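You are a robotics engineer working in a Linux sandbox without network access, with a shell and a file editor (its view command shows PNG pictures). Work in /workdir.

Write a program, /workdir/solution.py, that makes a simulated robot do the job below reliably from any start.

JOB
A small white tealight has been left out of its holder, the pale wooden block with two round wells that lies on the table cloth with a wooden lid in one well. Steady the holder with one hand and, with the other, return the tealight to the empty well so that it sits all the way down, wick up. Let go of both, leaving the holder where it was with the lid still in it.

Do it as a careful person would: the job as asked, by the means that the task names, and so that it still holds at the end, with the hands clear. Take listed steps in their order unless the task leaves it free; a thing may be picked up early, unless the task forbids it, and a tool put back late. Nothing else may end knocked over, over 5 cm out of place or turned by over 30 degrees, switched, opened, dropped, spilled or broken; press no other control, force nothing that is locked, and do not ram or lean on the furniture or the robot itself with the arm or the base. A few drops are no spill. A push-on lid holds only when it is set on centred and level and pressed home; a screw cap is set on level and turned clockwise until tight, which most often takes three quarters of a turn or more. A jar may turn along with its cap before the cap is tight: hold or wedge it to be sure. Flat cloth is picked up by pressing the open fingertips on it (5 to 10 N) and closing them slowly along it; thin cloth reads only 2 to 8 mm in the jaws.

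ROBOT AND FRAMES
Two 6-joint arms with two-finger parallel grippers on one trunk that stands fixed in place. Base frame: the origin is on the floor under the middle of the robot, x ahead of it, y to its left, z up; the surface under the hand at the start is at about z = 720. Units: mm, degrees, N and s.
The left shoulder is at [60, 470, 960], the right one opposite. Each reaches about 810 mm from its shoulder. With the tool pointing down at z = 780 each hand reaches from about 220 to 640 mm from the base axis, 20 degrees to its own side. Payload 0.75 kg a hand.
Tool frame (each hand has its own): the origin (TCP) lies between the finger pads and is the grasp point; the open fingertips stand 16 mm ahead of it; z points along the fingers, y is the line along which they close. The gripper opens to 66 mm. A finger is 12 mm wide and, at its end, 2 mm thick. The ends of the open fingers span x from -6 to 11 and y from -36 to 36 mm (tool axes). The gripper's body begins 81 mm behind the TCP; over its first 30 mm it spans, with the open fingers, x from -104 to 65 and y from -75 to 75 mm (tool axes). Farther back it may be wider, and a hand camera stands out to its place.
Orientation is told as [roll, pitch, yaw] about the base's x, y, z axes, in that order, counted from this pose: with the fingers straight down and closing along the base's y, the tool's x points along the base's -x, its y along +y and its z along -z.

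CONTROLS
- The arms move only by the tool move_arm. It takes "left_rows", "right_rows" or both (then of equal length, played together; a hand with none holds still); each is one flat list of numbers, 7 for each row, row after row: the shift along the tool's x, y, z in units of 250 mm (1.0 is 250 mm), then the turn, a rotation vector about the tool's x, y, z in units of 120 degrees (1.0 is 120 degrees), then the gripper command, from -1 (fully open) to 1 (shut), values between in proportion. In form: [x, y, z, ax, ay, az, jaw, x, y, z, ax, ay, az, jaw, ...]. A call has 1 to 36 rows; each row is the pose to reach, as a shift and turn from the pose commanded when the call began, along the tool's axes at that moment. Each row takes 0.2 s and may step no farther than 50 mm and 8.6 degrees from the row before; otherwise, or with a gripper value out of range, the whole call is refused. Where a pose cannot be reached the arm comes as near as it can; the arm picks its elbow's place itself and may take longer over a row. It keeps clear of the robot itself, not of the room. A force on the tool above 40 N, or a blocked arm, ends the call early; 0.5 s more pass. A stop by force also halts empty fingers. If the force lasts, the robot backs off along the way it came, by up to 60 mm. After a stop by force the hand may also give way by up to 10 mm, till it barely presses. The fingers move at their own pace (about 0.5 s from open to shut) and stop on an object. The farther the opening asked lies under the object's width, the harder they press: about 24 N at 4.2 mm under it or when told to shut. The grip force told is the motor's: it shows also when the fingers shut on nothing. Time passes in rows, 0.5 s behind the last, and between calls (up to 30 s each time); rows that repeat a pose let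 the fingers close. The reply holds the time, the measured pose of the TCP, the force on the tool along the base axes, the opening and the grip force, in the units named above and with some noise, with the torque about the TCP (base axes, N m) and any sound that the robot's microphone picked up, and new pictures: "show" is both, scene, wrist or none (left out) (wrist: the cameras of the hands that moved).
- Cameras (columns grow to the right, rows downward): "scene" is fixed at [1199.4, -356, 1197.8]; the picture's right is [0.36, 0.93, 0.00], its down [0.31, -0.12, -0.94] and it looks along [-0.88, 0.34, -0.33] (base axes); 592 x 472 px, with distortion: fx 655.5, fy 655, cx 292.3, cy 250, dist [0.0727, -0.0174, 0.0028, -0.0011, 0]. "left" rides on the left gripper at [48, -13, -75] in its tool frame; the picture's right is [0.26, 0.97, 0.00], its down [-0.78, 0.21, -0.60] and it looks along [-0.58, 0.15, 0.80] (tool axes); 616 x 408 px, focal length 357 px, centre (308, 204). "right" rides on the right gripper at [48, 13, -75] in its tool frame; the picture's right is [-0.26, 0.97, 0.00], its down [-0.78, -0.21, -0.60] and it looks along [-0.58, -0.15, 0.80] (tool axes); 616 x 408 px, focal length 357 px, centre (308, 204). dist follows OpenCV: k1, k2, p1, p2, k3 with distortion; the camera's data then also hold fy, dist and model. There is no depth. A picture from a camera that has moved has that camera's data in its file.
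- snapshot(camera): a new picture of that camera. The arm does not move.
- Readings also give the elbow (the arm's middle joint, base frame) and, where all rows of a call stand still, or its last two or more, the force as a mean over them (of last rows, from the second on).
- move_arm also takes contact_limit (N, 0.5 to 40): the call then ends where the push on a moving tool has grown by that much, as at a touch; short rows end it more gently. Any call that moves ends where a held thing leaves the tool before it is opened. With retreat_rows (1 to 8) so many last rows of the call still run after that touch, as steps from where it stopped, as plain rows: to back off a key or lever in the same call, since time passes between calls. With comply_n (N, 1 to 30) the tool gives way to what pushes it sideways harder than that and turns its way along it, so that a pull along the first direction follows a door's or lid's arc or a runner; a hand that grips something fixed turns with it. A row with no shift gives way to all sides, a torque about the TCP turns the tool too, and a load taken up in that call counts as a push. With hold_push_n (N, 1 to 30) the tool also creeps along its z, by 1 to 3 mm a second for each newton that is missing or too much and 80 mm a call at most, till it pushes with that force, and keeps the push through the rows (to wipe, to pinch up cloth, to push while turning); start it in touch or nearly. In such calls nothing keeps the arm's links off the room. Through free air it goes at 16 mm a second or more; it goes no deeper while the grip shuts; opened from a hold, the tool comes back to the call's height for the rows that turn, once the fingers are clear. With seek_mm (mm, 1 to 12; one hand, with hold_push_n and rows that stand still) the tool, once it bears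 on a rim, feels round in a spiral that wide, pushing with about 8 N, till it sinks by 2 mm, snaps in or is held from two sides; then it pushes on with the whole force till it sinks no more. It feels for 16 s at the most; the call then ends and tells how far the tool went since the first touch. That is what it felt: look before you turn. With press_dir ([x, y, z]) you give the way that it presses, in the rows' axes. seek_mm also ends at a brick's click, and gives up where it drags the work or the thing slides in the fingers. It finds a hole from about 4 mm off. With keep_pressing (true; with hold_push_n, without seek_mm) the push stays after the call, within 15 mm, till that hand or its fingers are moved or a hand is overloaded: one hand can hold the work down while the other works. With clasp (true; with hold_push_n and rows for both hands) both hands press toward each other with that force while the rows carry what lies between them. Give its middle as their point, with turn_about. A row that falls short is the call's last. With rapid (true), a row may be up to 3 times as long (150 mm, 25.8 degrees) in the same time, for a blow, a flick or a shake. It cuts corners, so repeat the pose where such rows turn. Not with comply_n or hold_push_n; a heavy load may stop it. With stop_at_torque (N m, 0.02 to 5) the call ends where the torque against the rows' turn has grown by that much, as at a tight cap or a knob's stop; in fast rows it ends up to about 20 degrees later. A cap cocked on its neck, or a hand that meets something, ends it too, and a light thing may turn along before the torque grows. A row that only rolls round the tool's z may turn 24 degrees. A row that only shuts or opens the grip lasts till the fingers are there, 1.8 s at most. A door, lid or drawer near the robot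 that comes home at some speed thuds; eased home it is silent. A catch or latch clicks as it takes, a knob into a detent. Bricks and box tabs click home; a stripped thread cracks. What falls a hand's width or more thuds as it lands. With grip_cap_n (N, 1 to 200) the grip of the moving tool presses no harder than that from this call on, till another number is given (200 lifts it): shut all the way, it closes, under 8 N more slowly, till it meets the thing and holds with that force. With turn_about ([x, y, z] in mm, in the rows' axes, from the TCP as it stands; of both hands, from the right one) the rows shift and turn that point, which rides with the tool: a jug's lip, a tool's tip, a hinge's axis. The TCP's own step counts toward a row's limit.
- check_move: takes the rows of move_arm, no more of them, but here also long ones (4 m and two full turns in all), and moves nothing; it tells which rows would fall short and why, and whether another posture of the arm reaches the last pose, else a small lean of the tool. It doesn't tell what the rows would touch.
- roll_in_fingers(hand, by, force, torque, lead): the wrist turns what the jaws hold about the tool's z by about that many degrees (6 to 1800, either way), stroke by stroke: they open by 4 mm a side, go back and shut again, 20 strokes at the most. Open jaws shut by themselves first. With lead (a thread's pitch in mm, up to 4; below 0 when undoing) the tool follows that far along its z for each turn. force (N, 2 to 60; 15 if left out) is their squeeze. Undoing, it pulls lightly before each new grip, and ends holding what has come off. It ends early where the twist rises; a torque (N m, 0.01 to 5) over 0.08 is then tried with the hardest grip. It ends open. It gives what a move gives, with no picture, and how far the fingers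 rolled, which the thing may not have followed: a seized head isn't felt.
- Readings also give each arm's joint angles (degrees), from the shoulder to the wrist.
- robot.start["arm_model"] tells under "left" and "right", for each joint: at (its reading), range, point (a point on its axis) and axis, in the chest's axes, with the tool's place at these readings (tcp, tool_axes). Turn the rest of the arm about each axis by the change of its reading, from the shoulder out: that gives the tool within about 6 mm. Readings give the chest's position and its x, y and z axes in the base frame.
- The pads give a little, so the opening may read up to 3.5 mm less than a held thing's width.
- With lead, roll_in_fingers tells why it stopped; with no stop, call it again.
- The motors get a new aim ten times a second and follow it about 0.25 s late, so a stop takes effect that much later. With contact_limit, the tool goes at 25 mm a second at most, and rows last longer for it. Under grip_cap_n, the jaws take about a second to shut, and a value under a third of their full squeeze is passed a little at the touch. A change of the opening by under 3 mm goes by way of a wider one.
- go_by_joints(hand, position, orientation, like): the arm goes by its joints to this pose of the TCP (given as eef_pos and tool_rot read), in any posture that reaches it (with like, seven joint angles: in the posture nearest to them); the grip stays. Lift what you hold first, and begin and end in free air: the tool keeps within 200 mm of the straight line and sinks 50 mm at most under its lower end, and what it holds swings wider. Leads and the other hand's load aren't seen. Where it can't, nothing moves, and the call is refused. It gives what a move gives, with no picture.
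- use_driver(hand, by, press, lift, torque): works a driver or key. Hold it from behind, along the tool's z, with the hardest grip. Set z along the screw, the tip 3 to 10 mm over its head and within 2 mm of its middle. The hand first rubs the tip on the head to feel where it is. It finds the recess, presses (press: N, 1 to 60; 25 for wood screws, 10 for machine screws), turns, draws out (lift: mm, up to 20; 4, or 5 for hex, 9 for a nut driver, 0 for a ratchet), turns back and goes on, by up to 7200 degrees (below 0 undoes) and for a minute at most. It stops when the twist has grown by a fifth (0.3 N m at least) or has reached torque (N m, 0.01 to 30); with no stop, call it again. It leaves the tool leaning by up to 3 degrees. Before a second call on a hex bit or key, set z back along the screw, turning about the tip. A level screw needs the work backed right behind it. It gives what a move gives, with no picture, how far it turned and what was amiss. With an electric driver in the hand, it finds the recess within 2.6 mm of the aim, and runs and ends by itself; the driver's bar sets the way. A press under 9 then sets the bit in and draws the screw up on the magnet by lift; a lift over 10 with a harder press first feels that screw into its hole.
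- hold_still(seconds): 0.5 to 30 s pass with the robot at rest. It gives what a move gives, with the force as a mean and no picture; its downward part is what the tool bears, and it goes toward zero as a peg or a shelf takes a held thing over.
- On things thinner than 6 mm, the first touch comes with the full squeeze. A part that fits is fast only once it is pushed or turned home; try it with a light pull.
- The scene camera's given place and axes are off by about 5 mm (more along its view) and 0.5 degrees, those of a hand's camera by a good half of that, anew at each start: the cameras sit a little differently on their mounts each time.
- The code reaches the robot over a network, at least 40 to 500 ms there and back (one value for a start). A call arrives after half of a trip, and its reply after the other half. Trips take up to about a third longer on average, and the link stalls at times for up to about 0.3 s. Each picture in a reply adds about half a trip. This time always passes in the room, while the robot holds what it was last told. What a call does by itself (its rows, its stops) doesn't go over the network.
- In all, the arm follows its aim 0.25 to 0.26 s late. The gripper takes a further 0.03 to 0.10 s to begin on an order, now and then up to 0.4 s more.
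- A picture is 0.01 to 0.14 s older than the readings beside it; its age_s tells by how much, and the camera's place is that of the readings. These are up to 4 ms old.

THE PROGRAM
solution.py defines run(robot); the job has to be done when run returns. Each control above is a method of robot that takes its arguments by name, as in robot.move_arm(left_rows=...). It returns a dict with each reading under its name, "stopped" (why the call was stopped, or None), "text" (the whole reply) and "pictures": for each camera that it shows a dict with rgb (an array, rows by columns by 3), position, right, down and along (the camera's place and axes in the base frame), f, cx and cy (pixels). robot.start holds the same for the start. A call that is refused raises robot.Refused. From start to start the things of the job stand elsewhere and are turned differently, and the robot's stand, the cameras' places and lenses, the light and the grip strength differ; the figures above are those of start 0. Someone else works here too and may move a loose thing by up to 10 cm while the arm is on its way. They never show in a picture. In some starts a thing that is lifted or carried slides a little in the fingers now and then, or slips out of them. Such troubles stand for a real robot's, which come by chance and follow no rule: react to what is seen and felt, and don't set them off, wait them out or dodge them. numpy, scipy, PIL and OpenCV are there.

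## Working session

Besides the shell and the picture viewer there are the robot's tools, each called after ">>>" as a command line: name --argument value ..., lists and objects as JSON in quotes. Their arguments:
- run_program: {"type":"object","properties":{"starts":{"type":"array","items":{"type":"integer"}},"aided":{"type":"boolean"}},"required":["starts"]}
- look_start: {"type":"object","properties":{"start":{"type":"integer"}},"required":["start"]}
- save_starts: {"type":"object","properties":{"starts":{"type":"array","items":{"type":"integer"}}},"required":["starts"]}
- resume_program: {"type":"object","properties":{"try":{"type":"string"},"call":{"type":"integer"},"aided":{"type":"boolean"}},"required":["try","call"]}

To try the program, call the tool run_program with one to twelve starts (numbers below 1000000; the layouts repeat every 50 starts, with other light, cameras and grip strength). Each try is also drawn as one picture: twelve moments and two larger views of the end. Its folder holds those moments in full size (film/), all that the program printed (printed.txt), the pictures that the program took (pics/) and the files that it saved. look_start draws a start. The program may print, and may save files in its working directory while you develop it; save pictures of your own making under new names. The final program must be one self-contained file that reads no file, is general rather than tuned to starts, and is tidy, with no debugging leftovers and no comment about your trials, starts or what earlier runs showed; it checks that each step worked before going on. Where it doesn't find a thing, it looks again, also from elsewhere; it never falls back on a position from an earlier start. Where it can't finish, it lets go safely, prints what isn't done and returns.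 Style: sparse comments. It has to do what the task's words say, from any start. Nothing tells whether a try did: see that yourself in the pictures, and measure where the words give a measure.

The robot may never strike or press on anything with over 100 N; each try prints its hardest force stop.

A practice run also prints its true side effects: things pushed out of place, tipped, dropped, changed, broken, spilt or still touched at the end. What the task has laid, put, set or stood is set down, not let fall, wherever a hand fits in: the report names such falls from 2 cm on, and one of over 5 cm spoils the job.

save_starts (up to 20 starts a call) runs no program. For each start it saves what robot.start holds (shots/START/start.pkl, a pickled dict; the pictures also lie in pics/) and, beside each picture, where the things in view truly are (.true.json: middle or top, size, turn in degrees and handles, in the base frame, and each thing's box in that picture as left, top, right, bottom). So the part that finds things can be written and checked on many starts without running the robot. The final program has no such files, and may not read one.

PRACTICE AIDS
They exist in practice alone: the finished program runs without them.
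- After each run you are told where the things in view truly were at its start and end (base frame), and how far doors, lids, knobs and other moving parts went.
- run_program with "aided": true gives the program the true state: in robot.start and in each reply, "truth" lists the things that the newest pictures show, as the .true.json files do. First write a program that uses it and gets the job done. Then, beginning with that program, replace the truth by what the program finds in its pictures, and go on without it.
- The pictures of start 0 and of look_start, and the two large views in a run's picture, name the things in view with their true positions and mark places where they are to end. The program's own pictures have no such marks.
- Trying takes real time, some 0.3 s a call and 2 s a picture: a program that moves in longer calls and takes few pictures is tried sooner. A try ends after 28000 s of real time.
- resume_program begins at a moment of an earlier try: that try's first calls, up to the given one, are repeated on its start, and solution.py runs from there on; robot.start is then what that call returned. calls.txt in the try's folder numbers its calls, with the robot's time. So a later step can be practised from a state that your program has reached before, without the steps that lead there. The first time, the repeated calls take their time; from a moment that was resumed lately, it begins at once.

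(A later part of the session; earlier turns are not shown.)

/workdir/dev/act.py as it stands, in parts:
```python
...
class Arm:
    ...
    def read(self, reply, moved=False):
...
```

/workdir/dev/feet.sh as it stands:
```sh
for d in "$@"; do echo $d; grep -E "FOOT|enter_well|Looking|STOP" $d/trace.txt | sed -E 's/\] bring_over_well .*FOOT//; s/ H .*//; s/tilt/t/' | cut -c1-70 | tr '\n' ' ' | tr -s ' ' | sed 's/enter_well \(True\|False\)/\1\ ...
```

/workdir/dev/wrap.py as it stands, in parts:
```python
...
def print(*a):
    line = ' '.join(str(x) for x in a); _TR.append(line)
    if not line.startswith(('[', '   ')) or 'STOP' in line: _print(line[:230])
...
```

>>> run_program --starts '[37,637,737,787,837,887,20,21,24,31,33,45]' --aided true

```text
start 37: the program ran to its end; ended at 201 s after 78 calls; force stops 0; side effects: none; picture: runs/034_start37/film.png
truly, at the start (base frame, mm): wooden holder block middle [226.0, -297.0, 736.0], turned -135.0 degrees; tealight middle [279.0, -115.0, 728.0], turned 14.0 degrees; block top [241.0, -282.0, 735.0], turned -135.0 degrees; sanding block middle [368.0, -509.0, 735.0], turned -60.0 degrees; beeswax block middle [262.0, -587.0, 732.0], turned -123.0 degrees; round wooden lid middle [211.0, -312.0, 740.0], turned -135.0 degrees; felt waxing block middle [516.0, -262.0, 735.0], turned -143.0 degrees; small carton middle [222.0, -826.0, 775.0], turned -132.0 degrees
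truly, at the end (base frame, mm): wooden holder block middle [230.0, -292.0, 736.0], turned -135.0 degrees; tealight middle [245.0, -277.0, 743.0], turned -4.0 degrees; block top [245.0, -277.0, 735.0], turned -135.0 degrees; sanding block middle [368.0, -509.0, 735.0], turned -60.0 degrees; beeswax block middle [262.0, -587.0, 732.0], turned -123.0 degrees; round wooden lid middle [215.0, -307.0, 740.0], turned -135.0 degrees; felt waxing block middle [516.0, -262.0, 735.0], turned -143.0 degrees; small carton middle [222.0, -826.0, 775.0], turned -132.0 degrees
The tealight sits in its well.

start 637: the program ran to its end; ended at 192 s after 81 calls; force stops 0; side effects: none; picture: runs/034_start637/film.png
truly, at the start (base frame, mm): wooden holder block middle [226.0, -297.0, 736.0], turned -135.0 degrees; tealight middle [279.0, -115.0, 728.0], turned 14.0 degrees; block top [241.0, -282.0, 735.0], turned -135.0 degrees; sanding block middle [368.0, -509.0, 735.0], turned -60.0 degrees; beeswax block middle [262.0, -587.0, 732.0], turned -123.0 degrees; round wooden lid middle [211.0, -312.0, 740.0], turned -135.0 degrees; felt waxing block middle [516.0, -262.0, 735.0], turned -143.0 degrees; inspection lamp middle [694.0, -467.0, 948.0], turned -105.0 degrees
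truly, at the end (base frame, mm): wooden holder block middle [231.0, -293.0, 736.0], turned -135.0 degrees; tealight middle [246.0, -278.0, 743.0], turned -5.0 degrees; block top [246.0, -278.0, 735.0], turned -135.0 degrees; sanding block middle [368.0, -509.0, 735.0], turned -60.0 degrees; beeswax block middle [262.0, -587.0, 732.0], turned -123.0 degrees; round wooden lid middle [216.0, -309.0, 740.0], turned -135.0 degrees; felt waxing block middle [516.0, -262.0, 735.0], turned -143.0 degrees; small carton middle [222.0, -826.0, 775.0], turned -132.0 degrees; inspection lamp middle [694.0, -467.0, 948.0], turned -105.0 degrees
The tealight sits in its well.

start 737: the program ran to its end; ended at 238 s after 84 calls; force stops 0; side effects: none; picture: runs/034_start737/film.png
truly, at the start (base frame, mm): wooden holder block middle [226.0, -297.0, 736.0], turned -135.0 degrees; tealight middle [279.0, -115.0, 728.0], turned 14.0 degrees; block top [241.0, -282.0, 735.0], turned -135.0 degrees; sanding block middle [368.0, -509.0, 735.0], turned -60.0 degrees; round wooden lid middle [211.0, -312.0, 740.0], turned -135.0 degrees; beeswax block middle [262.0, -587.0, 732.0], turned -123.0 degrees; felt waxing block middle [516.0, -262.0, 735.0], turned -143.0 degrees
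truly, at the end (base frame, mm): wooden holder block middle [227.0, -292.0, 736.0], turned -136.0 degrees; tealight middle [243.0, -277.0, 743.0], turned 13.0 degrees; block top [243.0, -277.0, 735.0], turned -136.0 degrees; sanding block middle [368.0, -509.0, 735.0], turned -60.0 degrees; round wooden lid middle [212.0, -307.0, 740.0], turned -136.0 degrees; beeswax block middle [262.0, -587.0, 732.0], turned -123.0 degrees; felt waxing block middle [516.0, -262.0, 735.0], turned -143.0 degrees
Looking again: the tealight is no longer where it was
The tealight sits in its well.

start 787: the program ran to its end; ended at 184 s after 79 calls; force stops 0; side effects: none; picture: runs/034_start787/film.png
truly, at the start (base frame, mm): wooden holder block middle [226.0, -297.0, 736.0], turned -135.0 degrees; tealight middle [279.0, -115.0, 728.0], turned 14.0 degrees; block top [241.0, -282.0, 735.0], turned -135.0 degrees; sanding block middle [368.0, -509.0, 735.0], turned -60.0 degrees; round wooden lid middle [211.0, -312.0, 740.0], turned -135.0 degrees; felt waxing block middle [516.0, -262.0, 735.0], turned -143.0 degrees; beeswax block middle [262.0, -587.0, 732.0], turned -123.0 degrees; inspection lamp middle [694.0, -467.0, 948.0], turned -105.0 degrees
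truly, at the end (base frame, mm): wooden holder block middle [231.0, -293.0, 736.0], turned -134.0 degrees; tealight middle [245.0, -278.0, 743.0], turned -2.0 degrees; block top [246.0, -277.0, 735.0], turned -134.0 degrees; sanding block middle [368.0, -509.0, 735.0], turned -60.0 degrees; round wooden lid middle [216.0, -309.0, 740.0], turned -134.0 degrees; felt waxing block middle [516.0, -262.0, 735.0], turned -143.0 degrees; inspection lamp middle [694.0, -467.0, 948.0], turned -105.0 degrees
The tealight sits in its well.

start 837: the program ran to its end; ended at 310 s after 116 calls; force stops 0; side effects: none; picture: runs/034_start837/film.png
truly, at the start (base frame, mm): wooden holder block middle [226.0, -297.0, 736.0], turned -135.0 degrees; tealight middle [279.0, -115.0, 728.0], turned 14.0 degrees; block top [241.0, -282.0, 735.0], turned -135.0 degrees; round wooden lid middle [211.0, -312.0, 740.0], turned -135.0 degrees; sanding block middle [368.0, -509.0, 735.0], turned -60.0 degrees; beeswax block middle [262.0, -587.0, 732.0], turned -123.0 degrees; felt waxing block middle [516.0, -262.0, 735.0], turned -143.0 degrees
truly, at the end (base frame, mm): wooden holder block middle [228.0, -295.0, 736.0], turned -135.0 degrees; tealight middle [243.0, -280.0, 743.0], turned -98.0 degrees; block top [243.0, -280.0, 735.0], turned -135.0 degrees; round wooden lid middle [213.0, -310.0, 740.0], turned -134.0 degrees; sanding block middle [368.0, -509.0, 735.0], turned -60.0 degrees; beeswax block middle [262.0, -587.0, 732.0], turned -123.0 degrees; felt waxing block middle [516.0, -262.0, 735.0], turned -143.0 degrees
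Looking again: the tealight is no longer where it was
Looking again: the holder slides in the fingers
The tealight sits in its well.

start 887: the program ran to its end; ended at 187 s after 78 calls; force stops 0; side effects: none; picture: runs/034_start887/film.png
truly, at the start (base frame, mm): wooden holder block middle [226.0, -297.0, 736.0], turned -135.0 degrees; tealight middle [279.0, -115.0, 728.0], turned 14.0 degrees; block top [241.0, -282.0, 735.0], turned -135.0 degrees; round wooden lid middle [211.0, -312.0, 740.0], turned -135.0 degrees; sanding block middle [368.0, -509.0, 735.0], turned -60.0 degrees; felt waxing block middle [516.0, -262.0, 735.0], turned -143.0 degrees; beeswax block middle [262.0, -587.0, 732.0], turned -123.0 degrees
truly, at the end (base frame, mm): wooden holder block middle [229.0, -292.0, 736.0], turned -135.0 degrees; tealight middle [245.0, -277.0, 743.0], turned -5.0 degrees; block top [244.0, -277.0, 735.0], turned -135.0 degrees; round wooden lid middle [214.0, -307.0, 740.0], turned -135.0 degrees; sanding block middle [368.0, -509.0, 735.0], turned -60.0 degrees; felt waxing block middle [516.0, -262.0, 735.0], turned -143.0 degrees; beeswax block middle [262.0, -587.0, 732.0], turned -123.0 degrees
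The tealight sits in its well.

start 20: the program ran to its end; ended at 99 s after 42 calls; force stops 0; side effects: none; picture: runs/034_start20/film.png
truly, at the start (base frame, mm): wooden holder block middle [420.0, -100.0, 736.0], turned -90.0 degrees; tealight middle [525.0, -4.0, 728.0], turned 79.0 degrees; block top [420.0, -79.0, 735.0], turned -90.0 degrees; round wooden lid middle [420.0, -122.0, 740.0], turned -90.0 degrees; felt waxing block middle [600.0, 130.0, 735.0], turned -98.0 degrees; beeswax block middle [650.0, -280.0, 732.0], turned -78.0 degrees; sanding block middle [670.0, -150.0, 735.0], turned -15.0 degrees; foil wrapping sheet middle [410.0, -500.0, 721.0], its own corners [[338.0, -405.0, 721.0], [324.0, -584.0, 720.0], [484.0, -595.0, 720.0], [495.0, -417.0, 721.0]], 100% lying open
truly, at the end (base frame, mm): wooden holder block middle [422.0, -99.0, 736.0], turned -90.0 degrees; tealight middle [422.0, -78.0, 743.0], turned 69.0 degrees; block top [422.0, -78.0, 735.0], turned -90.0 degrees; round wooden lid middle [422.0, -121.0, 740.0], turned -90.0 degrees; felt waxing block middle [600.0, 130.0, 735.0], turned -98.0 degrees; beeswax block middle [650.0, -280.0, 732.0], turned -78.0 degrees; sanding block middle [670.0, -150.0, 735.0], turned -15.0 degrees; foil wrapping sheet middle [410.0, -500.0, 721.0], its own corners [[338.0, -405.0, 721.0], [324.0, -584.0, 720.0], [484.0, -595.0, 720.0], [495.0, -417.0, 721.0]], 100% lying open
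The tealight sits in its well.

start 21: the program ran to its end; ended at 129 s after 58 calls; force stops 0; side effects: none; picture: runs/034_start21/film.png
truly, at the start (base frame, mm): wooden holder block middle [370.0, -50.0, 736.0], turned -90.0 degrees; tealight middle [251.0, 78.0, 728.0], turned 94.0 degrees; block top [370.0, -29.0, 735.0], turned -90.0 degrees; felt waxing block middle [550.0, 180.0, 735.0], turned -98.0 degrees; round wooden lid middle [370.0, -72.0, 740.0], turned -90.0 degrees; sanding block middle [620.0, -100.0, 735.0], turned -15.0 degrees; beeswax block middle [600.0, -230.0, 732.0], turned -78.0 degrees
truly, at the end (base frame, mm): wooden holder block middle [370.0, -50.0, 736.0], turned -90.0 degrees; tealight middle [370.0, -28.0, 743.0], turned 137.0 degrees; block top [370.0, -28.0, 735.0], turned -90.0 degrees; felt waxing block middle [550.0, 180.0, 735.0], turned -98.0 degrees; round wooden lid middle [369.0, -71.0, 740.0], turned -91.0 degrees; sanding block middle [620.0, -100.0, 735.0], turned -15.0 degrees; beeswax block middle [600.0, -230.0, 732.0], turned -78.0 degrees
Looking again: the tealight is no longer where it was
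The tealight sits in its well.

start 24: the program ran to its end; ended at 96 s after 37 calls; force stops 0; side effects: none; picture: runs/034_start24/film.png
truly, at the start (base frame, mm): wooden holder block middle [370.0, -50.0, 736.0], turned -90.0 degrees; tealight middle [329.0, 109.0, 728.0], turned -149.0 degrees; block top [370.0, -29.0, 735.0], turned -90.0 degrees; round wooden lid middle [370.0, -72.0, 740.0], turned -90.0 degrees; felt waxing block middle [550.0, 180.0, 735.0], turned -98.0 degrees; beeswax block middle [600.0, -230.0, 732.0], turned -78.0 degrees; sanding block middle [620.0, -100.0, 735.0], turned -15.0 degrees; foil wrapping sheet middle [360.0, -450.0, 721.0], its own corners [[288.0, -355.0, 721.0], [274.0, -534.0, 720.0], [434.0, -545.0, 720.0], [445.0, -367.0, 721.0]], 100% lying open
truly, at the end (base frame, mm): wooden holder block middle [369.0, -50.0, 736.0], turned -91.0 degrees; tealight middle [369.0, -28.0, 743.0], turned -154.0 degrees; block top [369.0, -28.0, 735.0], turned -91.0 degrees; round wooden lid middle [369.0, -71.0, 740.0], turned -90.0 degrees; felt waxing block middle [550.0, 180.0, 735.0], turned -98.0 degrees; beeswax block middle [600.0, -230.0, 732.0], turned -78.0 degrees; sanding block middle [620.0, -100.0, 735.0], turned -15.0 degrees; foil wrapping sheet middle [360.0, -450.0, 721.0], its own corners [[288.0, -355.0, 721.0], [274.0, -534.0, 720.0], [434.0, -545.0, 720.0], [445.0, -367.0, 721.0]], 100% lying open
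The tealight sits in its well.

start 31: the program ran to its end; ended at 92 s after 38 calls; force stops 0; side effects: none; picture: runs/034_start31/film.png
truly, at the start (base frame, mm): wooden holder block middle [470.0, 0.0, 736.0], turned -90.0 degrees; tealight middle [592.0, 150.0, 728.0], turned -80.0 degrees; block top [470.0, 21.0, 735.0], turned -90.0 degrees; round wooden lid middle [470.0, -22.0, 740.0], turned -90.0 degrees; foil wrapping sheet middle [460.0, -400.0, 721.0], its own corners [[388.0, -305.0, 721.0], [374.0, -484.0, 720.0], [534.0, -495.0, 720.0], [545.0, -317.0, 721.0]], 100% lying open
truly, at the end (base frame, mm): wooden holder block middle [470.0, 1.0, 736.0], turned -91.0 degrees; tealight middle [470.0, 22.0, 743.0], turned -96.0 degrees; block top [470.0, 22.0, 735.0], turned -91.0 degrees; round wooden lid middle [469.0, -21.0, 740.0], turned -91.0 degrees; foil wrapping sheet middle [460.0, -400.0, 721.0], its own corners [[388.0, -305.0, 721.0], [374.0, -484.0, 720.0], [534.0, -495.0, 720.0], [545.0, -317.0, 721.0]], 100% lying open
truly, parts that move: inspection lamp switch slides from 0 (shut) to 2 (open) mm: -0 at the start, -0 to -0 on the way, -0 at the end
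The tealight sits in its well.

start 33: the program ran to its end; ended at 85 s after 37 calls; force stops 0; side effects: none; picture: runs/034_start33/film.png
truly, at the start (base frame, mm): wooden holder block middle [420.0, 0.0, 736.0], turned -90.0 degrees; tealight middle [407.0, 174.0, 728.0], turned -146.0 degrees; block top [420.0, 21.0, 735.0], turned -90.0 degrees; felt waxing block middle [600.0, 230.0, 735.0], turned -98.0 degrees; round wooden lid middle [420.0, -22.0, 740.0], turned -90.0 degrees; beeswax block middle [650.0, -180.0, 732.0], turned -78.0 degrees; sanding block middle [670.0, -50.0, 735.0], turned -15.0 degrees; foil wrapping sheet middle [410.0, -400.0, 721.0], its own corners [[338.0, -305.0, 721.0], [324.0, -484.0, 720.0], [484.0, -495.0, 720.0], [495.0, -317.0, 721.0]], 100% lying open
truly, at the end (base frame, mm): wooden holder block middle [420.0, 1.0, 736.0], turned -90.0 degrees; tealight middle [420.0, 22.0, 743.0], turned -156.0 degrees; block top [420.0, 22.0, 735.0], turned -90.0 degrees; felt waxing block middle [600.0, 230.0, 735.0], turned -98.0 degrees; round wooden lid middle [420.0, -21.0, 740.0], turned -90.0 degrees; foil wrapping sheet middle [410.0, -400.0, 721.0], its own corners [[338.0, -305.0, 721.0], [324.0, -484.0, 720.0], [484.0, -495.0, 720.0], [495.0, -317.0, 721.0]], 100% lying open; beeswax block middle [650.0, -180.0, 732.0], turned -78.0 degrees; sanding block middle [670.0, -50.0, 735.0], turned -15.0 degrees
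The tealight sits in its well.

start 45: the program ran to its end; ended at 91 s after 37 calls; force stops 0; side effects: none; picture: runs/034_start45/film.png
truly, at the start (base frame, mm): wooden holder block middle [370.0, -50.0, 736.0], turned -90.0 degrees; tealight middle [289.0, 125.0, 728.0], turned 169.0 degrees; block top [370.0, -29.0, 735.0], turned -90.0 degrees; round wooden lid middle [370.0, -72.0, 740.0], turned -90.0 degrees; felt waxing block middle [550.0, 180.0, 735.0], turned -98.0 degrees; sanding block middle [620.0, -100.0, 735.0], turned -15.0 degrees; beeswax block middle [600.0, -230.0, 732.0], turned -78.0 degrees; foil wrapping sheet middle [360.0, -450.0, 721.0], its own corners [[288.0, -355.0, 721.0], [274.0, -534.0, 720.0], [434.0, -545.0, 720.0], [445.0, -367.0, 721.0]], 100% lying open
truly, at the end (base frame, mm): wooden holder block middle [370.0, -50.0, 736.0], turned -90.0 degrees; tealight middle [370.0, -28.0, 743.0], turned 171.0 degrees; block top [370.0, -28.0, 735.0], turned -90.0 degrees; round wooden lid middle [370.0, -71.0, 740.0], turned -90.0 degrees; felt waxing block middle [550.0, 180.0, 735.0], turned -98.0 degrees; sanding block middle [620.0, -100.0, 735.0], turned -15.0 degrees; beeswax block middle [600.0, -230.0, 732.0], turned -78.0 degrees; foil wrapping sheet middle [360.0, -450.0, 721.0], its own corners [[288.0, -355.0, 721.0], [274.0, -534.0, 720.0], [434.0, -545.0, 720.0], [445.0, -367.0, 721.0]], 100% lying open
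The tealight sits in its well.
```

```bash
cd /workdir && grep -n -B14 -A22 "holder slides" runs/034_start837/trace.txt | cut -c1-150; sh dev/feet.sh runs/034_* | cut -c1-60,250-420 | grep -c False
```

```text
185-[90] go right [403.2 -89.7 742.9] miss [ 1.   1.  -0.6] [ 0.2 -0.3 -0.2] q5 70
186-   follow [ 0.4 -0.4  0.1] [-0.5 -0.2 -0.1] 0.57/0.64
187-[90] close_in [ 404.8 -117.6  748.3] ax [-1.1 -1.9] 0.57/0.64
188-      truth 91 [('woo', [405.0, -121.0, 737.0], 0), ('tea', [405.0, -99.0, 744.0], 0)]
189-[91] set_jaws right 0 -> 44.6
190-      truth 92 [('woo', [403.0, -123.0, 748.0], 1), ('tea', [403.0, -101.0, 754.0], 1)]
191-[92] go right [403.8 -88.9 758.3] miss [-2.2 -2.2 -5.6] [-0.4  0.6 -0.1] q5 72
192-   follow [ 0.8 -0.4  0.6] [ 0.2 -0.2 -0.3] 0.62/0.64
193-      truth 93 [('woo', [404.0, -120.0, 752.0], 1), ('tea', [404.0, -98.0, 759.0], 1)]
194-[93] go right [402.8 -88.5 757.6] miss [-0.3  0.  -0.1] [-0.2 -0.1  0.1] q5 72
195-   follow [-0.  -0.2 -0.1] [ 0.1  0.1 -0. ] 0.64/0.64
196-      truth 94 [('woo', [349.0, -172.0, 737.0], 0), ('tea', [354.0, -151.0, 744.0], 0)]
197-[94] go right [ 350.9 -148.4  758.1] miss [2.  1.2 2. ] [0.5 0.  0.5] q5 62
198-   follow [  1.    5.8 -17.1] [-0.8  0.   1. ] 0.72/0.67
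199:Looking again: the holder slides in the fingers
200-      truth 95 [('woo', [348.0, -173.0, 740.0], 0), ('tea', [354.0, -152.0, 747.0], 0)]
201-[95] go right [ 352.9 -147.2  764.2] miss [-0.5 -0.6 -0.8] [-0.  -0.1 -0.5] q5 62
202-      truth 96 [('woo', [349.0, -172.0, 739.0], 1), ('tea', [354.0, -151.0, 746.0], 1)]
203-[96] go right [ 352.4 -147.8  758.7] miss [0.6 0.5 4. ] [ 0.3 -0.4 -0.3] q5 62
204-      truth 97 [('woo', [349.0, -172.0, 736.0], 0), ('tea', [354.0, -151.0, 743.0], 0)]
205-[97] set_jaws right 66.0 -> 66.0
206-[98] set_jaws right 66.0 -> 66.0
207-[99] go right [ 353.  -147.6  820. ] miss [-0.7  0.3 -3.7] [-0.5  0.2 -0.1] q5 70
208-[100] search_holder [ 346.1 -185.   747.7] ax [-0.2 -0.6] 0.88/1.00
209-[100] find holder [ 346.1 -185.   747.7] ax [-0.2 -0.6] 0.88/1.00
210-[101] go right [ 347.4 -178.9  841.3] miss [0.7 0.6 1.3] [ 0.6 -0.3  0.3] q5 70
211-[101] search_holder [ 346.1 -168.   750.9] ax [-0.4 -0.5] 0.81/1.00
212-[102] go right [ 349.2 -152.1  797.6] miss [-0.  -0.6  3.9] [ 0.1  0.2 -0.3] q5 68
213-   follow [ 1.6 -1.2 -2.1] [ 0.7 -0.3  0.2] 0.84/0.80
214-[103] go right [ 352.2 -146.6  762.9] miss [1.3 0.8 0.9] [-0.1 -0.3 -0.1] q5 64
215-   follow [ 0.6 -1.1  0.5] [-0.7  0.1 -0.2] 0.80/0.69
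216-[104] go right [ 353.9 -143.4  743.2] miss [-1.1 -1.  -1.2] [ 0.1 -0.1  0.1] q5 62
217-   follow [ 0.3 -0.2  0.5] [-0.3  0.5 -0.3] 0.54/0.66
218-[104] close_in [ 348.6 -170.4  749.9] ax [-0.1 -0.2] 0.54/0.66
219-      truth 105 [('woo', [348.0, -172.0, 737.0], 0), ('tea', [354.0, -151.0, 744.0], 0)]
220-[105] set_jaws right 0 -> 44.6
221-      truth 106 [('woo', [346.0, -175.0, 747.0], 1), ('tea', [351.0, -154.0, 753.0], 1)]
0
```

```bash
cd /workdir && cat dev/see.py dev/act.py > /tmp/clean.py && awk 'length>120{print FILENAME": "FNR": "length}' /tmp/clean.py; python3 - <<'EOF'
import ast,collections,re
src=open('/tmp/clean.py').read(); t=ast.parse(src)
names=collections.Counter(); defs=set()
for n in ast.walk(t):
    if isinstance(n,ast.Name):
        if isinstance(n.ctx,ast.Load): names[n.id]+=1
        else: defs.add(n.id)
    elif isinstance(n,ast.Attribute):
        if isinstance(n.ctx,ast.Load): names[n.attr]+=1
        else: defs.add(n.attr)
    elif isinstance(n,(ast.FunctionDef,ast.ClassDef)): defs.add(n.name)
    elif isinstance(n,ast.alias): defs.add(n.asname or n.name)
    elif isinstance(n,ast.arg): defs.add(n.arg)
print('never read:',sorted(d for d in defs if not names[d]))
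for f in ast.walk(t):
    if isinstance(f,ast.FunctionDef):
        st={n.id for n in ast.walk(f) if isinstance(n,ast.Name) and isinstance(n.ctx,ast.Store)}|{a.arg for a in f.args.args}
        ld={n.id for n in ast.walk(f) if isinstance(n,ast.Name) and isinstance(n.ctx,ast.Load)}
        if st-ld-{'_','self'}: print(f.name,st-ld-{'_','self'})
print(len(src.splitlines()),'lines')
EOF
grep -n "#" /tmp/clean.py | cut -c1-170; grep -n "open(\|truth\|pickle" /tmp/clean.py
```

```text
never read: ['_', '__init__', 'run']
finger_edges {'eye'}
1279 lines
27:# A pose, the share of the visible edges that agree with it, and the share of the edges that are visible.
487:PLAY = np.array([0.13, 1.25, 0.35, 0.12, 0.22, 0.08])  # half of each joint's friction dead band, degrees
488:REST = np.array([0, 0.2, 0, 0, 0, 0])  # aims within the dead band, bearing down a little
492:# Shoulder to wrist: the more an arm is stretched, the more its joints' friction reads as a collision.
494:TIP = np.array([8.4, 0, 16.25])  # the fingertips' lower corner in the tool frame
496:LOW_CARRY, HIGH_CARRY, SURVEY_HEIGHT = 16.0, 30.0, 250.0  # the high carry clears a tealight
498:LEAST_TILT, MOST_TILT = 31.0, 45.0  # any steeper, and the hands meet; any flatter, and the well is hard to see
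499:# The tealight's foot on its way to the well (outward, sideways, up): slanted, so that no joint turns back.
502:# A direct grip also serves for the well; any other only for moving the tealight to a handier place.
511:# A hold on the holder, in its frame: the fingertips' place, the tool's axes and the way back to the first look.
703:        self.axis = None  # from the lid's well toward the empty one
704:        self.holder = self.cup = None  # where each was last seen
705:        self.holder_by = {}  # each hand sees the holder a little elsewhere
706:        self.holder_origin = None  # as the picker first saw it
707:        self.own_place = None  # of a holder that had to be moved, as the moving hand saw it
709:        self.lifter = self.landing_z = None  # the hand that carries the holder, and its height when that stands
710:        self.parting_view = None  # of the holder, as that hand let go
712:        self.table_z = TABLE_Z  # as the carrier reads it
713:        self.failed_grips = []  # since the last one that held
715:    # Moving and looking
830:    # The holder
895:    # A holder that only one hand reaches
963:    # The tealight
1185:    # The whole job
```

```bash
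cd /workdir && cat dev/see.py dev/act.py > solution.py && cp solution.py dev/sol_035.py && md5sum solution.py && ls runs | sed 's/.*start//' | sort -n | uniq | tr '\n' ' '; ls shots | tr '\n' ' '
```

```text
8b4e5e3c97c0b8b26270285b7538a1f1  solution.py
0 1 2 3 4 5 6 7 8 9 10 11 12 13 14 15 16 17 18 19 20 21 22 23 24 25 26 27 28 29 30 31 32 33 34 35 36 37 38 39 40 41 42 43 44 45 46 47 48 49 50 51 52 53 54 55 56 57 58 59 60 61 62 63 64 65 66 67 68 69 87 100 101 102 103 104 105 106 107 108 109 110 111 112 113 114 116 117 119 137 150 151 152 153 154 155 156 157 158 159 160 161 166 187 200 201 202 203 204 205 206 207 208 209 210 211 212 213 214 215 216 217 218 219 250 258 261 263 266 269 537 587 637 687 737 787 837 887 0 1 10 11 12 13 137 14 15 16 17 18 187 19 2 3 37 4 5 537 587 6 637 687 7 737 787 8 837 87 887 9 
```

>>> run_program --starts '[1000,1001,1002,1003,1004,1005,1006,1007,1008,1009,1010,1011]'

```text
start 1000: the program ran to its end; ended at 96 s after 35 calls; force stops 0; side effects: none; picture: runs/035_start1000/film.png
truly, at the start (base frame, mm): wooden holder block middle [420.0, -50.0, 736.0], turned -90.0 degrees; tealight middle [337.0, 59.0, 728.0], turned -13.0 degrees; block top [420.0, -29.0, 735.0], turned -90.0 degrees; round wooden lid middle [420.0, -72.0, 740.0], turned -90.0 degrees; felt waxing block middle [600.0, 180.0, 735.0], turned -98.0 degrees; beeswax block middle [650.0, -230.0, 732.0], turned -78.0 degrees; foil wrapping sheet middle [410.0, -450.0, 721.0], its own corners [[338.0, -355.0, 721.0], [324.0, -534.0, 720.0], [484.0, -545.0, 720.0], [495.0, -367.0, 721.0]], 100% lying open; sanding block middle [670.0, -100.0, 735.0], turned -15.0 degrees
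truly, at the end (base frame, mm): wooden holder block middle [421.0, -49.0, 736.0], turned -90.0 degrees; tealight middle [420.0, -28.0, 743.0], turned -10.0 degrees; block top [421.0, -28.0, 735.0], turned -90.0 degrees; round wooden lid middle [421.0, -71.0, 740.0], turned -89.0 degrees; foil wrapping sheet middle [410.0, -450.0, 721.0], its own corners [[338.0, -355.0, 721.0], [324.0, -534.0, 720.0], [484.0, -545.0, 720.0], [495.0, -367.0, 721.0]], 100% lying open; beeswax block middle [650.0, -230.0, 732.0], turned -78.0 degrees; sanding block middle [670.0, -100.0, 735.0], turned -15.0 degrees
The tealight sits in its well.

start 1001: the program ran to its end; ended at 103 s after 37 calls; force stops 0; side effects: none; picture: runs/035_start1001/film.png
truly, at the start (base frame, mm): wooden holder block middle [420.0, -100.0, 736.0], turned -90.0 degrees; tealight middle [373.0, 40.0, 728.0], turned -68.0 degrees; block top [420.0, -79.0, 735.0], turned -90.0 degrees; round wooden lid middle [420.0, -122.0, 740.0], turned -90.0 degrees; beeswax block middle [650.0, -280.0, 732.0], turned -78.0 degrees; foil wrapping sheet middle [410.0, -500.0, 721.0], its own corners [[338.0, -405.0, 721.0], [324.0, -584.0, 720.0], [484.0, -595.0, 720.0], [495.0, -417.0, 721.0]], 100% lying open; sanding block middle [670.0, -150.0, 735.0], turned -15.0 degrees; felt waxing block middle [600.0, 130.0, 735.0], turned -98.0 degrees
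truly, at the end (base frame, mm): wooden holder block middle [419.0, -100.0, 736.0], turned -91.0 degrees; tealight middle [419.0, -78.0, 743.0], turned -70.0 degrees; block top [420.0, -79.0, 735.0], turned -91.0 degrees; round wooden lid middle [420.0, -122.0, 740.0], turned -90.0 degrees; beeswax block middle [650.0, -280.0, 732.0], turned -78.0 degrees; foil wrapping sheet middle [410.0, -500.0, 721.0], its own corners [[338.0, -405.0, 721.0], [324.0, -584.0, 720.0], [484.0, -595.0, 720.0], [495.0, -417.0, 721.0]], 100% lying open; sanding block middle [670.0, -150.0, 735.0], turned -15.0 degrees
The tealight sits in its well.

start 1002: the program ran to its end; ended at 84 s after 37 calls; force stops 0; side effects: none; picture: runs/035_start1002/film.png
truly, at the start (base frame, mm): wooden holder block middle [420.0, -50.0, 736.0], turned -90.0 degrees; tealight middle [508.0, 2.0, 728.0], turned -152.0 degrees; block top [420.0, -29.0, 735.0], turned -90.0 degrees; felt waxing block middle [600.0, 180.0, 735.0], turned -98.0 degrees; round wooden lid middle [420.0, -72.0, 740.0], turned -90.0 degrees; foil wrapping sheet middle [410.0, -450.0, 721.0], its own corners [[338.0, -355.0, 721.0], [324.0, -534.0, 720.0], [484.0, -545.0, 720.0], [495.0, -367.0, 721.0]], 100% lying open; beeswax block middle [650.0, -230.0, 732.0], turned -78.0 degrees; sanding block middle [670.0, -100.0, 735.0], turned -15.0 degrees
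truly, at the end (base frame, mm): wooden holder block middle [421.0, -50.0, 736.0], turned -90.0 degrees; tealight middle [421.0, -29.0, 743.0], turned -160.0 degrees; block top [421.0, -29.0, 735.0], turned -90.0 degrees; felt waxing block middle [600.0, 180.0, 735.0], turned -98.0 degrees; round wooden lid middle [421.0, -72.0, 740.0], turned -90.0 degrees; foil wrapping sheet middle [410.0, -450.0, 721.0], its own corners [[338.0, -355.0, 721.0], [324.0, -534.0, 720.0], [484.0, -545.0, 720.0], [495.0, -367.0, 721.0]], 100% lying open; beeswax block middle [650.0, -230.0, 732.0], turned -78.0 degrees; sanding block middle [670.0, -100.0, 735.0], turned -15.0 degrees
The tealight sits in its well.

start 1003: the program ran to its end; ended at 90 s after 37 calls; force stops 0; side effects: none; picture: runs/035_start1003/film.png
truly, at the start (base frame, mm): wooden holder block middle [470.0, -50.0, 736.0], turned -90.0 degrees; tealight middle [398.0, 103.0, 728.0], turned 3.0 degrees; block top [470.0, -29.0, 735.0], turned -90.0 degrees; round wooden lid middle [470.0, -72.0, 740.0], turned -90.0 degrees; foil wrapping sheet middle [460.0, -450.0, 721.0], its own corners [[388.0, -355.0, 721.0], [374.0, -534.0, 720.0], [534.0, -545.0, 720.0], [545.0, -367.0, 721.0]], 100% lying open
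truly, at the end (base frame, mm): wooden holder block middle [469.0, -50.0, 736.0], turned -91.0 degrees; tealight middle [469.0, -29.0, 743.0], turned -6.0 degrees; block top [469.0, -29.0, 735.0], turned -91.0 degrees; round wooden lid middle [469.0, -72.0, 740.0], turned -91.0 degrees; foil wrapping sheet middle [460.0, -450.0, 721.0], its own corners [[388.0, -355.0, 721.0], [374.0, -534.0, 720.0], [534.0, -545.0, 720.0], [545.0, -367.0, 721.0]], 100% lying open
The tealight sits in its well.

start 1004: the program ran to its end; ended at 117 s after 44 calls; force stops 0; side effects: none; picture: runs/035_start1004/film.png
truly, at the start (base frame, mm): wooden holder block middle [420.0, -50.0, 736.0], turned -90.0 degrees; tealight middle [435.0, 163.0, 728.0], turned -22.0 degrees; block top [420.0, -29.0, 735.0], turned -90.0 degrees; round wooden lid middle [420.0, -72.0, 740.0], turned -90.0 degrees; felt waxing block middle [600.0, 180.0, 735.0], turned -98.0 degrees; sanding block middle [670.0, -100.0, 735.0], turned -15.0 degrees; beeswax block middle [650.0, -230.0, 732.0], turned -78.0 degrees; foil wrapping sheet middle [410.0, -450.0, 721.0], its own corners [[338.0, -355.0, 721.0], [324.0, -534.0, 720.0], [484.0, -545.0, 720.0], [495.0, -367.0, 721.0]], 100% lying open
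truly, at the end (base frame, mm): wooden holder block middle [421.0, -50.0, 736.0], turned -90.0 degrees; tealight middle [420.0, -29.0, 743.0], turned -59.0 degrees; block top [421.0, -29.0, 735.0], turned -90.0 degrees; round wooden lid middle [421.0, -72.0, 740.0], turned -90.0 degrees; beeswax block middle [650.0, -230.0, 732.0], turned -78.0 degrees; sanding block middle [670.0, -100.0, 735.0], turned -15.0 degrees; foil wrapping sheet middle [410.0, -450.0, 721.0], its own corners [[338.0, -355.0, 721.0], [324.0, -534.0, 720.0], [484.0, -545.0, 720.0], [495.0, -367.0, 721.0]], 100% lying open
Looking again: the tealight is no longer where it was
The tealight sits in its well.

start 1005: the program ran to its end; ended at 99 s after 43 calls; force stops 0; side effects: none; picture: runs/035_start1005/film.png
truly, at the start (base frame, mm): wooden holder block middle [420.0, 0.0, 736.0], turned -90.0 degrees; tealight middle [389.0, 155.0, 728.0], turned 31.0 degrees; block top [420.0, 21.0, 735.0], turned -90.0 degrees; round wooden lid middle [420.0, -22.0, 740.0], turned -90.0 degrees; felt waxing block middle [600.0, 230.0, 735.0], turned -98.0 degrees; beeswax block middle [650.0, -180.0, 732.0], turned -78.0 degrees; foil wrapping sheet middle [410.0, -400.0, 721.0], its own corners [[338.0, -305.0, 721.0], [324.0, -484.0, 720.0], [484.0, -495.0, 720.0], [495.0, -317.0, 721.0]], 100% lying open; sanding block middle [670.0, -50.0, 735.0], turned -15.0 degrees
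truly, at the end (base frame, mm): wooden holder block middle [420.0, 0.0, 736.0], turned -91.0 degrees; tealight middle [420.0, 22.0, 743.0], turned 11.0 degrees; block top [420.0, 22.0, 735.0], turned -91.0 degrees; round wooden lid middle [419.0, -21.0, 740.0], turned -91.0 degrees; felt waxing block middle [600.0, 230.0, 735.0], turned -98.0 degrees; foil wrapping sheet middle [410.0, -400.0, 721.0], its own corners [[338.0, -305.0, 721.0], [324.0, -484.0, 720.0], [484.0, -495.0, 720.0], [495.0, -317.0, 721.0]], 100% lying open; beeswax block middle [650.0, -180.0, 732.0], turned -78.0 degrees; sanding block middle [670.0, -50.0, 735.0], turned -15.0 degrees
Looking again: the tealight is no longer where it was
The tealight sits in its well.

start 1006: the program ran to its end; ended at 87 s after 37 calls; force stops 0; side effects: none; picture: runs/035_start1006/film.png
truly, at the start (base frame, mm): wooden holder block middle [420.0, -50.0, 736.0], turned -90.0 degrees; tealight middle [499.0, 2.0, 728.0], turned -60.0 degrees; block top [420.0, -29.0, 735.0], turned -90.0 degrees; round wooden lid middle [420.0, -72.0, 740.0], turned -90.0 degrees; felt waxing block middle [600.0, 180.0, 735.0], turned -98.0 degrees; beeswax block middle [650.0, -230.0, 732.0], turned -78.0 degrees; foil wrapping sheet middle [410.0, -450.0, 721.0], its own corners [[338.0, -355.0, 721.0], [324.0, -534.0, 720.0], [484.0, -545.0, 720.0], [495.0, -367.0, 721.0]], 100% lying open
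truly, at the end (base frame, mm): wooden holder block middle [421.0, -50.0, 736.0], turned -90.0 degrees; tealight middle [422.0, -30.0, 743.0], turned -69.0 degrees; block top [421.0, -29.0, 735.0], turned -90.0 degrees; round wooden lid middle [421.0, -72.0, 740.0], turned -90.0 degrees; felt waxing block middle [600.0, 180.0, 735.0], turned -98.0 degrees; beeswax block middle [650.0, -230.0, 732.0], turned -78.0 degrees; foil wrapping sheet middle [410.0, -450.0, 721.0], its own corners [[338.0, -355.0, 721.0], [324.0, -534.0, 720.0], [484.0, -545.0, 720.0], [495.0, -367.0, 721.0]], 100% lying open
The tealight sits in its well.

start 1007: the program ran to its end; ended at 88 s after 37 calls; force stops 0; side effects: none; picture: runs/035_start1007/film.png
truly, at the start (base frame, mm): wooden holder block middle [420.0, -100.0, 736.0], turned -90.0 degrees; tealight middle [453.0, 96.0, 728.0], turned -22.0 degrees; block top [420.0, -79.0, 735.0], turned -90.0 degrees; round wooden lid middle [420.0, -122.0, 740.0], turned -90.0 degrees; felt waxing block middle [600.0, 130.0, 735.0], turned -98.0 degrees
truly, at the end (base frame, mm): wooden holder block middle [420.0, -100.0, 736.0], turned -90.0 degrees; tealight middle [420.0, -78.0, 743.0], turned -34.0 degrees; block top [420.0, -78.0, 735.0], turned -90.0 degrees; round wooden lid middle [420.0, -121.0, 740.0], turned -90.0 degrees; felt waxing block middle [600.0, 130.0, 735.0], turned -98.0 degrees
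The tealight sits in its well.

start 1008: the program ran to its end; ended at 86 s after 37 calls; force stops 0; side effects: none; picture: runs/035_start1008/film.png
truly, at the start (base frame, mm): wooden holder block middle [420.0, -100.0, 736.0], turned -90.0 degrees; tealight middle [357.0, 25.0, 728.0], turned 154.0 degrees; block top [420.0, -79.0, 735.0], turned -90.0 degrees; round wooden lid middle [420.0, -122.0, 740.0], turned -90.0 degrees; felt waxing block middle [600.0, 130.0, 735.0], turned -98.0 degrees; foil wrapping sheet middle [410.0, -500.0, 721.0], its own corners [[338.0, -405.0, 721.0], [324.0, -584.0, 720.0], [484.0, -595.0, 720.0], [495.0, -417.0, 721.0]], 100% lying open; beeswax block middle [650.0, -280.0, 732.0], turned -78.0 degrees; sanding block middle [670.0, -150.0, 735.0], turned -15.0 degrees
truly, at the end (base frame, mm): wooden holder block middle [421.0, -99.0, 736.0], turned -89.0 degrees; tealight middle [421.0, -77.0, 743.0], turned 156.0 degrees; block top [421.0, -77.0, 735.0], turned -89.0 degrees; round wooden lid middle [422.0, -120.0, 740.0], turned -89.0 degrees; felt waxing block middle [600.0, 130.0, 735.0], turned -98.0 degrees; foil wrapping sheet middle [410.0, -500.0, 721.0], its own corners [[338.0, -405.0, 721.0], [324.0, -584.0, 720.0], [484.0, -595.0, 720.0], [495.0, -417.0, 721.0]], 100% lying open; beeswax block middle [650.0, -280.0, 732.0], turned -78.0 degrees; sanding block middle [670.0, -150.0, 735.0], turned -15.0 degrees
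The tealight sits in its well.

start 1009: the program ran to its end; ended at 96 s after 36 calls; force stops 0; side effects: none; picture: runs/035_start1009/film.png
truly, at the start (base frame, mm): wooden holder block middle [420.0, -50.0, 736.0], turned -90.0 degrees; tealight middle [461.0, 29.0, 728.0], turned -179.0 degrees; block top [420.0, -29.0, 735.0], turned -90.0 degrees; round wooden lid middle [420.0, -72.0, 740.0], turned -90.0 degrees; felt waxing block middle [600.0, 180.0, 735.0], turned -98.0 degrees; beeswax block middle [650.0, -230.0, 732.0], turned -78.0 degrees; foil wrapping sheet middle [410.0, -450.0, 721.0], its own corners [[338.0, -355.0, 721.0], [324.0, -534.0, 720.0], [484.0, -545.0, 720.0], [495.0, -367.0, 721.0]], 100% lying open; sanding block middle [670.0, -100.0, 735.0], turned -15.0 degrees
truly, at the end (base frame, mm): wooden holder block middle [420.0, -51.0, 736.0], turned -90.0 degrees; tealight middle [420.0, -29.0, 743.0], turned 174.0 degrees; block top [420.0, -29.0, 735.0], turned -90.0 degrees; round wooden lid middle [420.0, -72.0, 740.0], turned -90.0 degrees; felt waxing block middle [600.0, 180.0, 735.0], turned -98.0 degrees; beeswax block middle [650.0, -230.0, 732.0], turned -78.0 degrees; foil wrapping sheet middle [410.0, -450.0, 721.0], its own corners [[338.0, -355.0, 721.0], [324.0, -534.0, 720.0], [484.0, -545.0, 720.0], [495.0, -367.0, 721.0]], 100% lying open; sanding block middle [670.0, -100.0, 735.0], turned -15.0 degrees
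The tealight sits in its well.

start 1010: the program ran to its end; ended at 107 s after 43 calls; force stops 0; side effects: none; picture: runs/035_start1010/film.png
truly, at the start (base frame, mm): wooden holder block middle [420.0, -100.0, 736.0], turned -90.0 degrees; tealight middle [459.0, 26.0, 728.0], turned 91.0 degrees; block top [420.0, -79.0, 735.0], turned -90.0 degrees; round wooden lid middle [420.0, -122.0, 740.0], turned -90.0 degrees; foil wrapping sheet middle [410.0, -500.0, 721.0], its own corners [[338.0, -405.0, 721.0], [324.0, -584.0, 720.0], [484.0, -595.0, 720.0], [495.0, -417.0, 721.0]], 100% lying open; beeswax block middle [650.0, -280.0, 732.0], turned -78.0 degrees; sanding block middle [670.0, -150.0, 735.0], turned -15.0 degrees; felt waxing block middle [600.0, 130.0, 735.0], turned -98.0 degrees
truly, at the end (base frame, mm): wooden holder block middle [421.0, -100.0, 736.0], turned -89.0 degrees; tealight middle [420.0, -78.0, 743.0], turned 78.0 degrees; block top [421.0, -78.0, 735.0], turned -89.0 degrees; round wooden lid middle [421.0, -121.0, 740.0], turned -90.0 degrees; foil wrapping sheet middle [410.0, -500.0, 721.0], its own corners [[338.0, -405.0, 721.0], [324.0, -584.0, 720.0], [484.0, -595.0, 720.0], [495.0, -417.0, 721.0]], 100% lying open; beeswax block middle [650.0, -280.0, 732.0], turned -78.0 degrees; sanding block middle [670.0, -150.0, 735.0], turned -15.0 degrees; felt waxing block middle [600.0, 130.0, 735.0], turned -98.0 degrees
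truly, parts that move: inspection lamp switch slides from 0 (shut) to 2 (open) mm: -0 at the start, -0 to -0 on the way, -0 at the end
Looking again: the tealight is no longer where it was
The tealight sits in its well.

start 1011: the program ran to its end; ended at 110 s after 47 calls; force stops 0; side effects: none; picture: runs/035_start1011/film.png
truly, at the start (base frame, mm): wooden holder block middle [420.0, -100.0, 736.0], turned -90.0 degrees; tealight middle [325.0, 106.0, 728.0], turned -156.0 degrees; block top [420.0, -79.0, 735.0], turned -90.0 degrees; round wooden lid middle [420.0, -122.0, 740.0], turned -90.0 degrees; felt waxing block middle [600.0, 130.0, 735.0], turned -98.0 degrees; foil wrapping sheet middle [410.0, -500.0, 721.0], its own corners [[338.0, -405.0, 721.0], [324.0, -584.0, 720.0], [484.0, -595.0, 720.0], [495.0, -417.0, 721.0]], 100% lying open; beeswax block middle [650.0, -280.0, 732.0], turned -78.0 degrees; sanding block middle [670.0, -150.0, 735.0], turned -15.0 degrees
truly, at the end (base frame, mm): wooden holder block middle [422.0, -100.0, 736.0], turned -89.0 degrees; tealight middle [421.0, -79.0, 743.0], turned -152.0 degrees; block top [422.0, -79.0, 735.0], turned -89.0 degrees; round wooden lid middle [423.0, -122.0, 740.0], turned -89.0 degrees; felt waxing block middle [600.0, 130.0, 735.0], turned -98.0 degrees; foil wrapping sheet middle [410.0, -500.0, 721.0], its own corners [[338.0, -405.0, 721.0], [324.0, -584.0, 720.0], [484.0, -595.0, 720.0], [495.0, -417.0, 721.0]], 100% lying open; beeswax block middle [650.0, -280.0, 732.0], turned -78.0 degrees; sanding block middle [670.0, -150.0, 735.0], turned -15.0 degrees
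Looking again: the tealight is no longer where it was
The tealight sits in its well.
```

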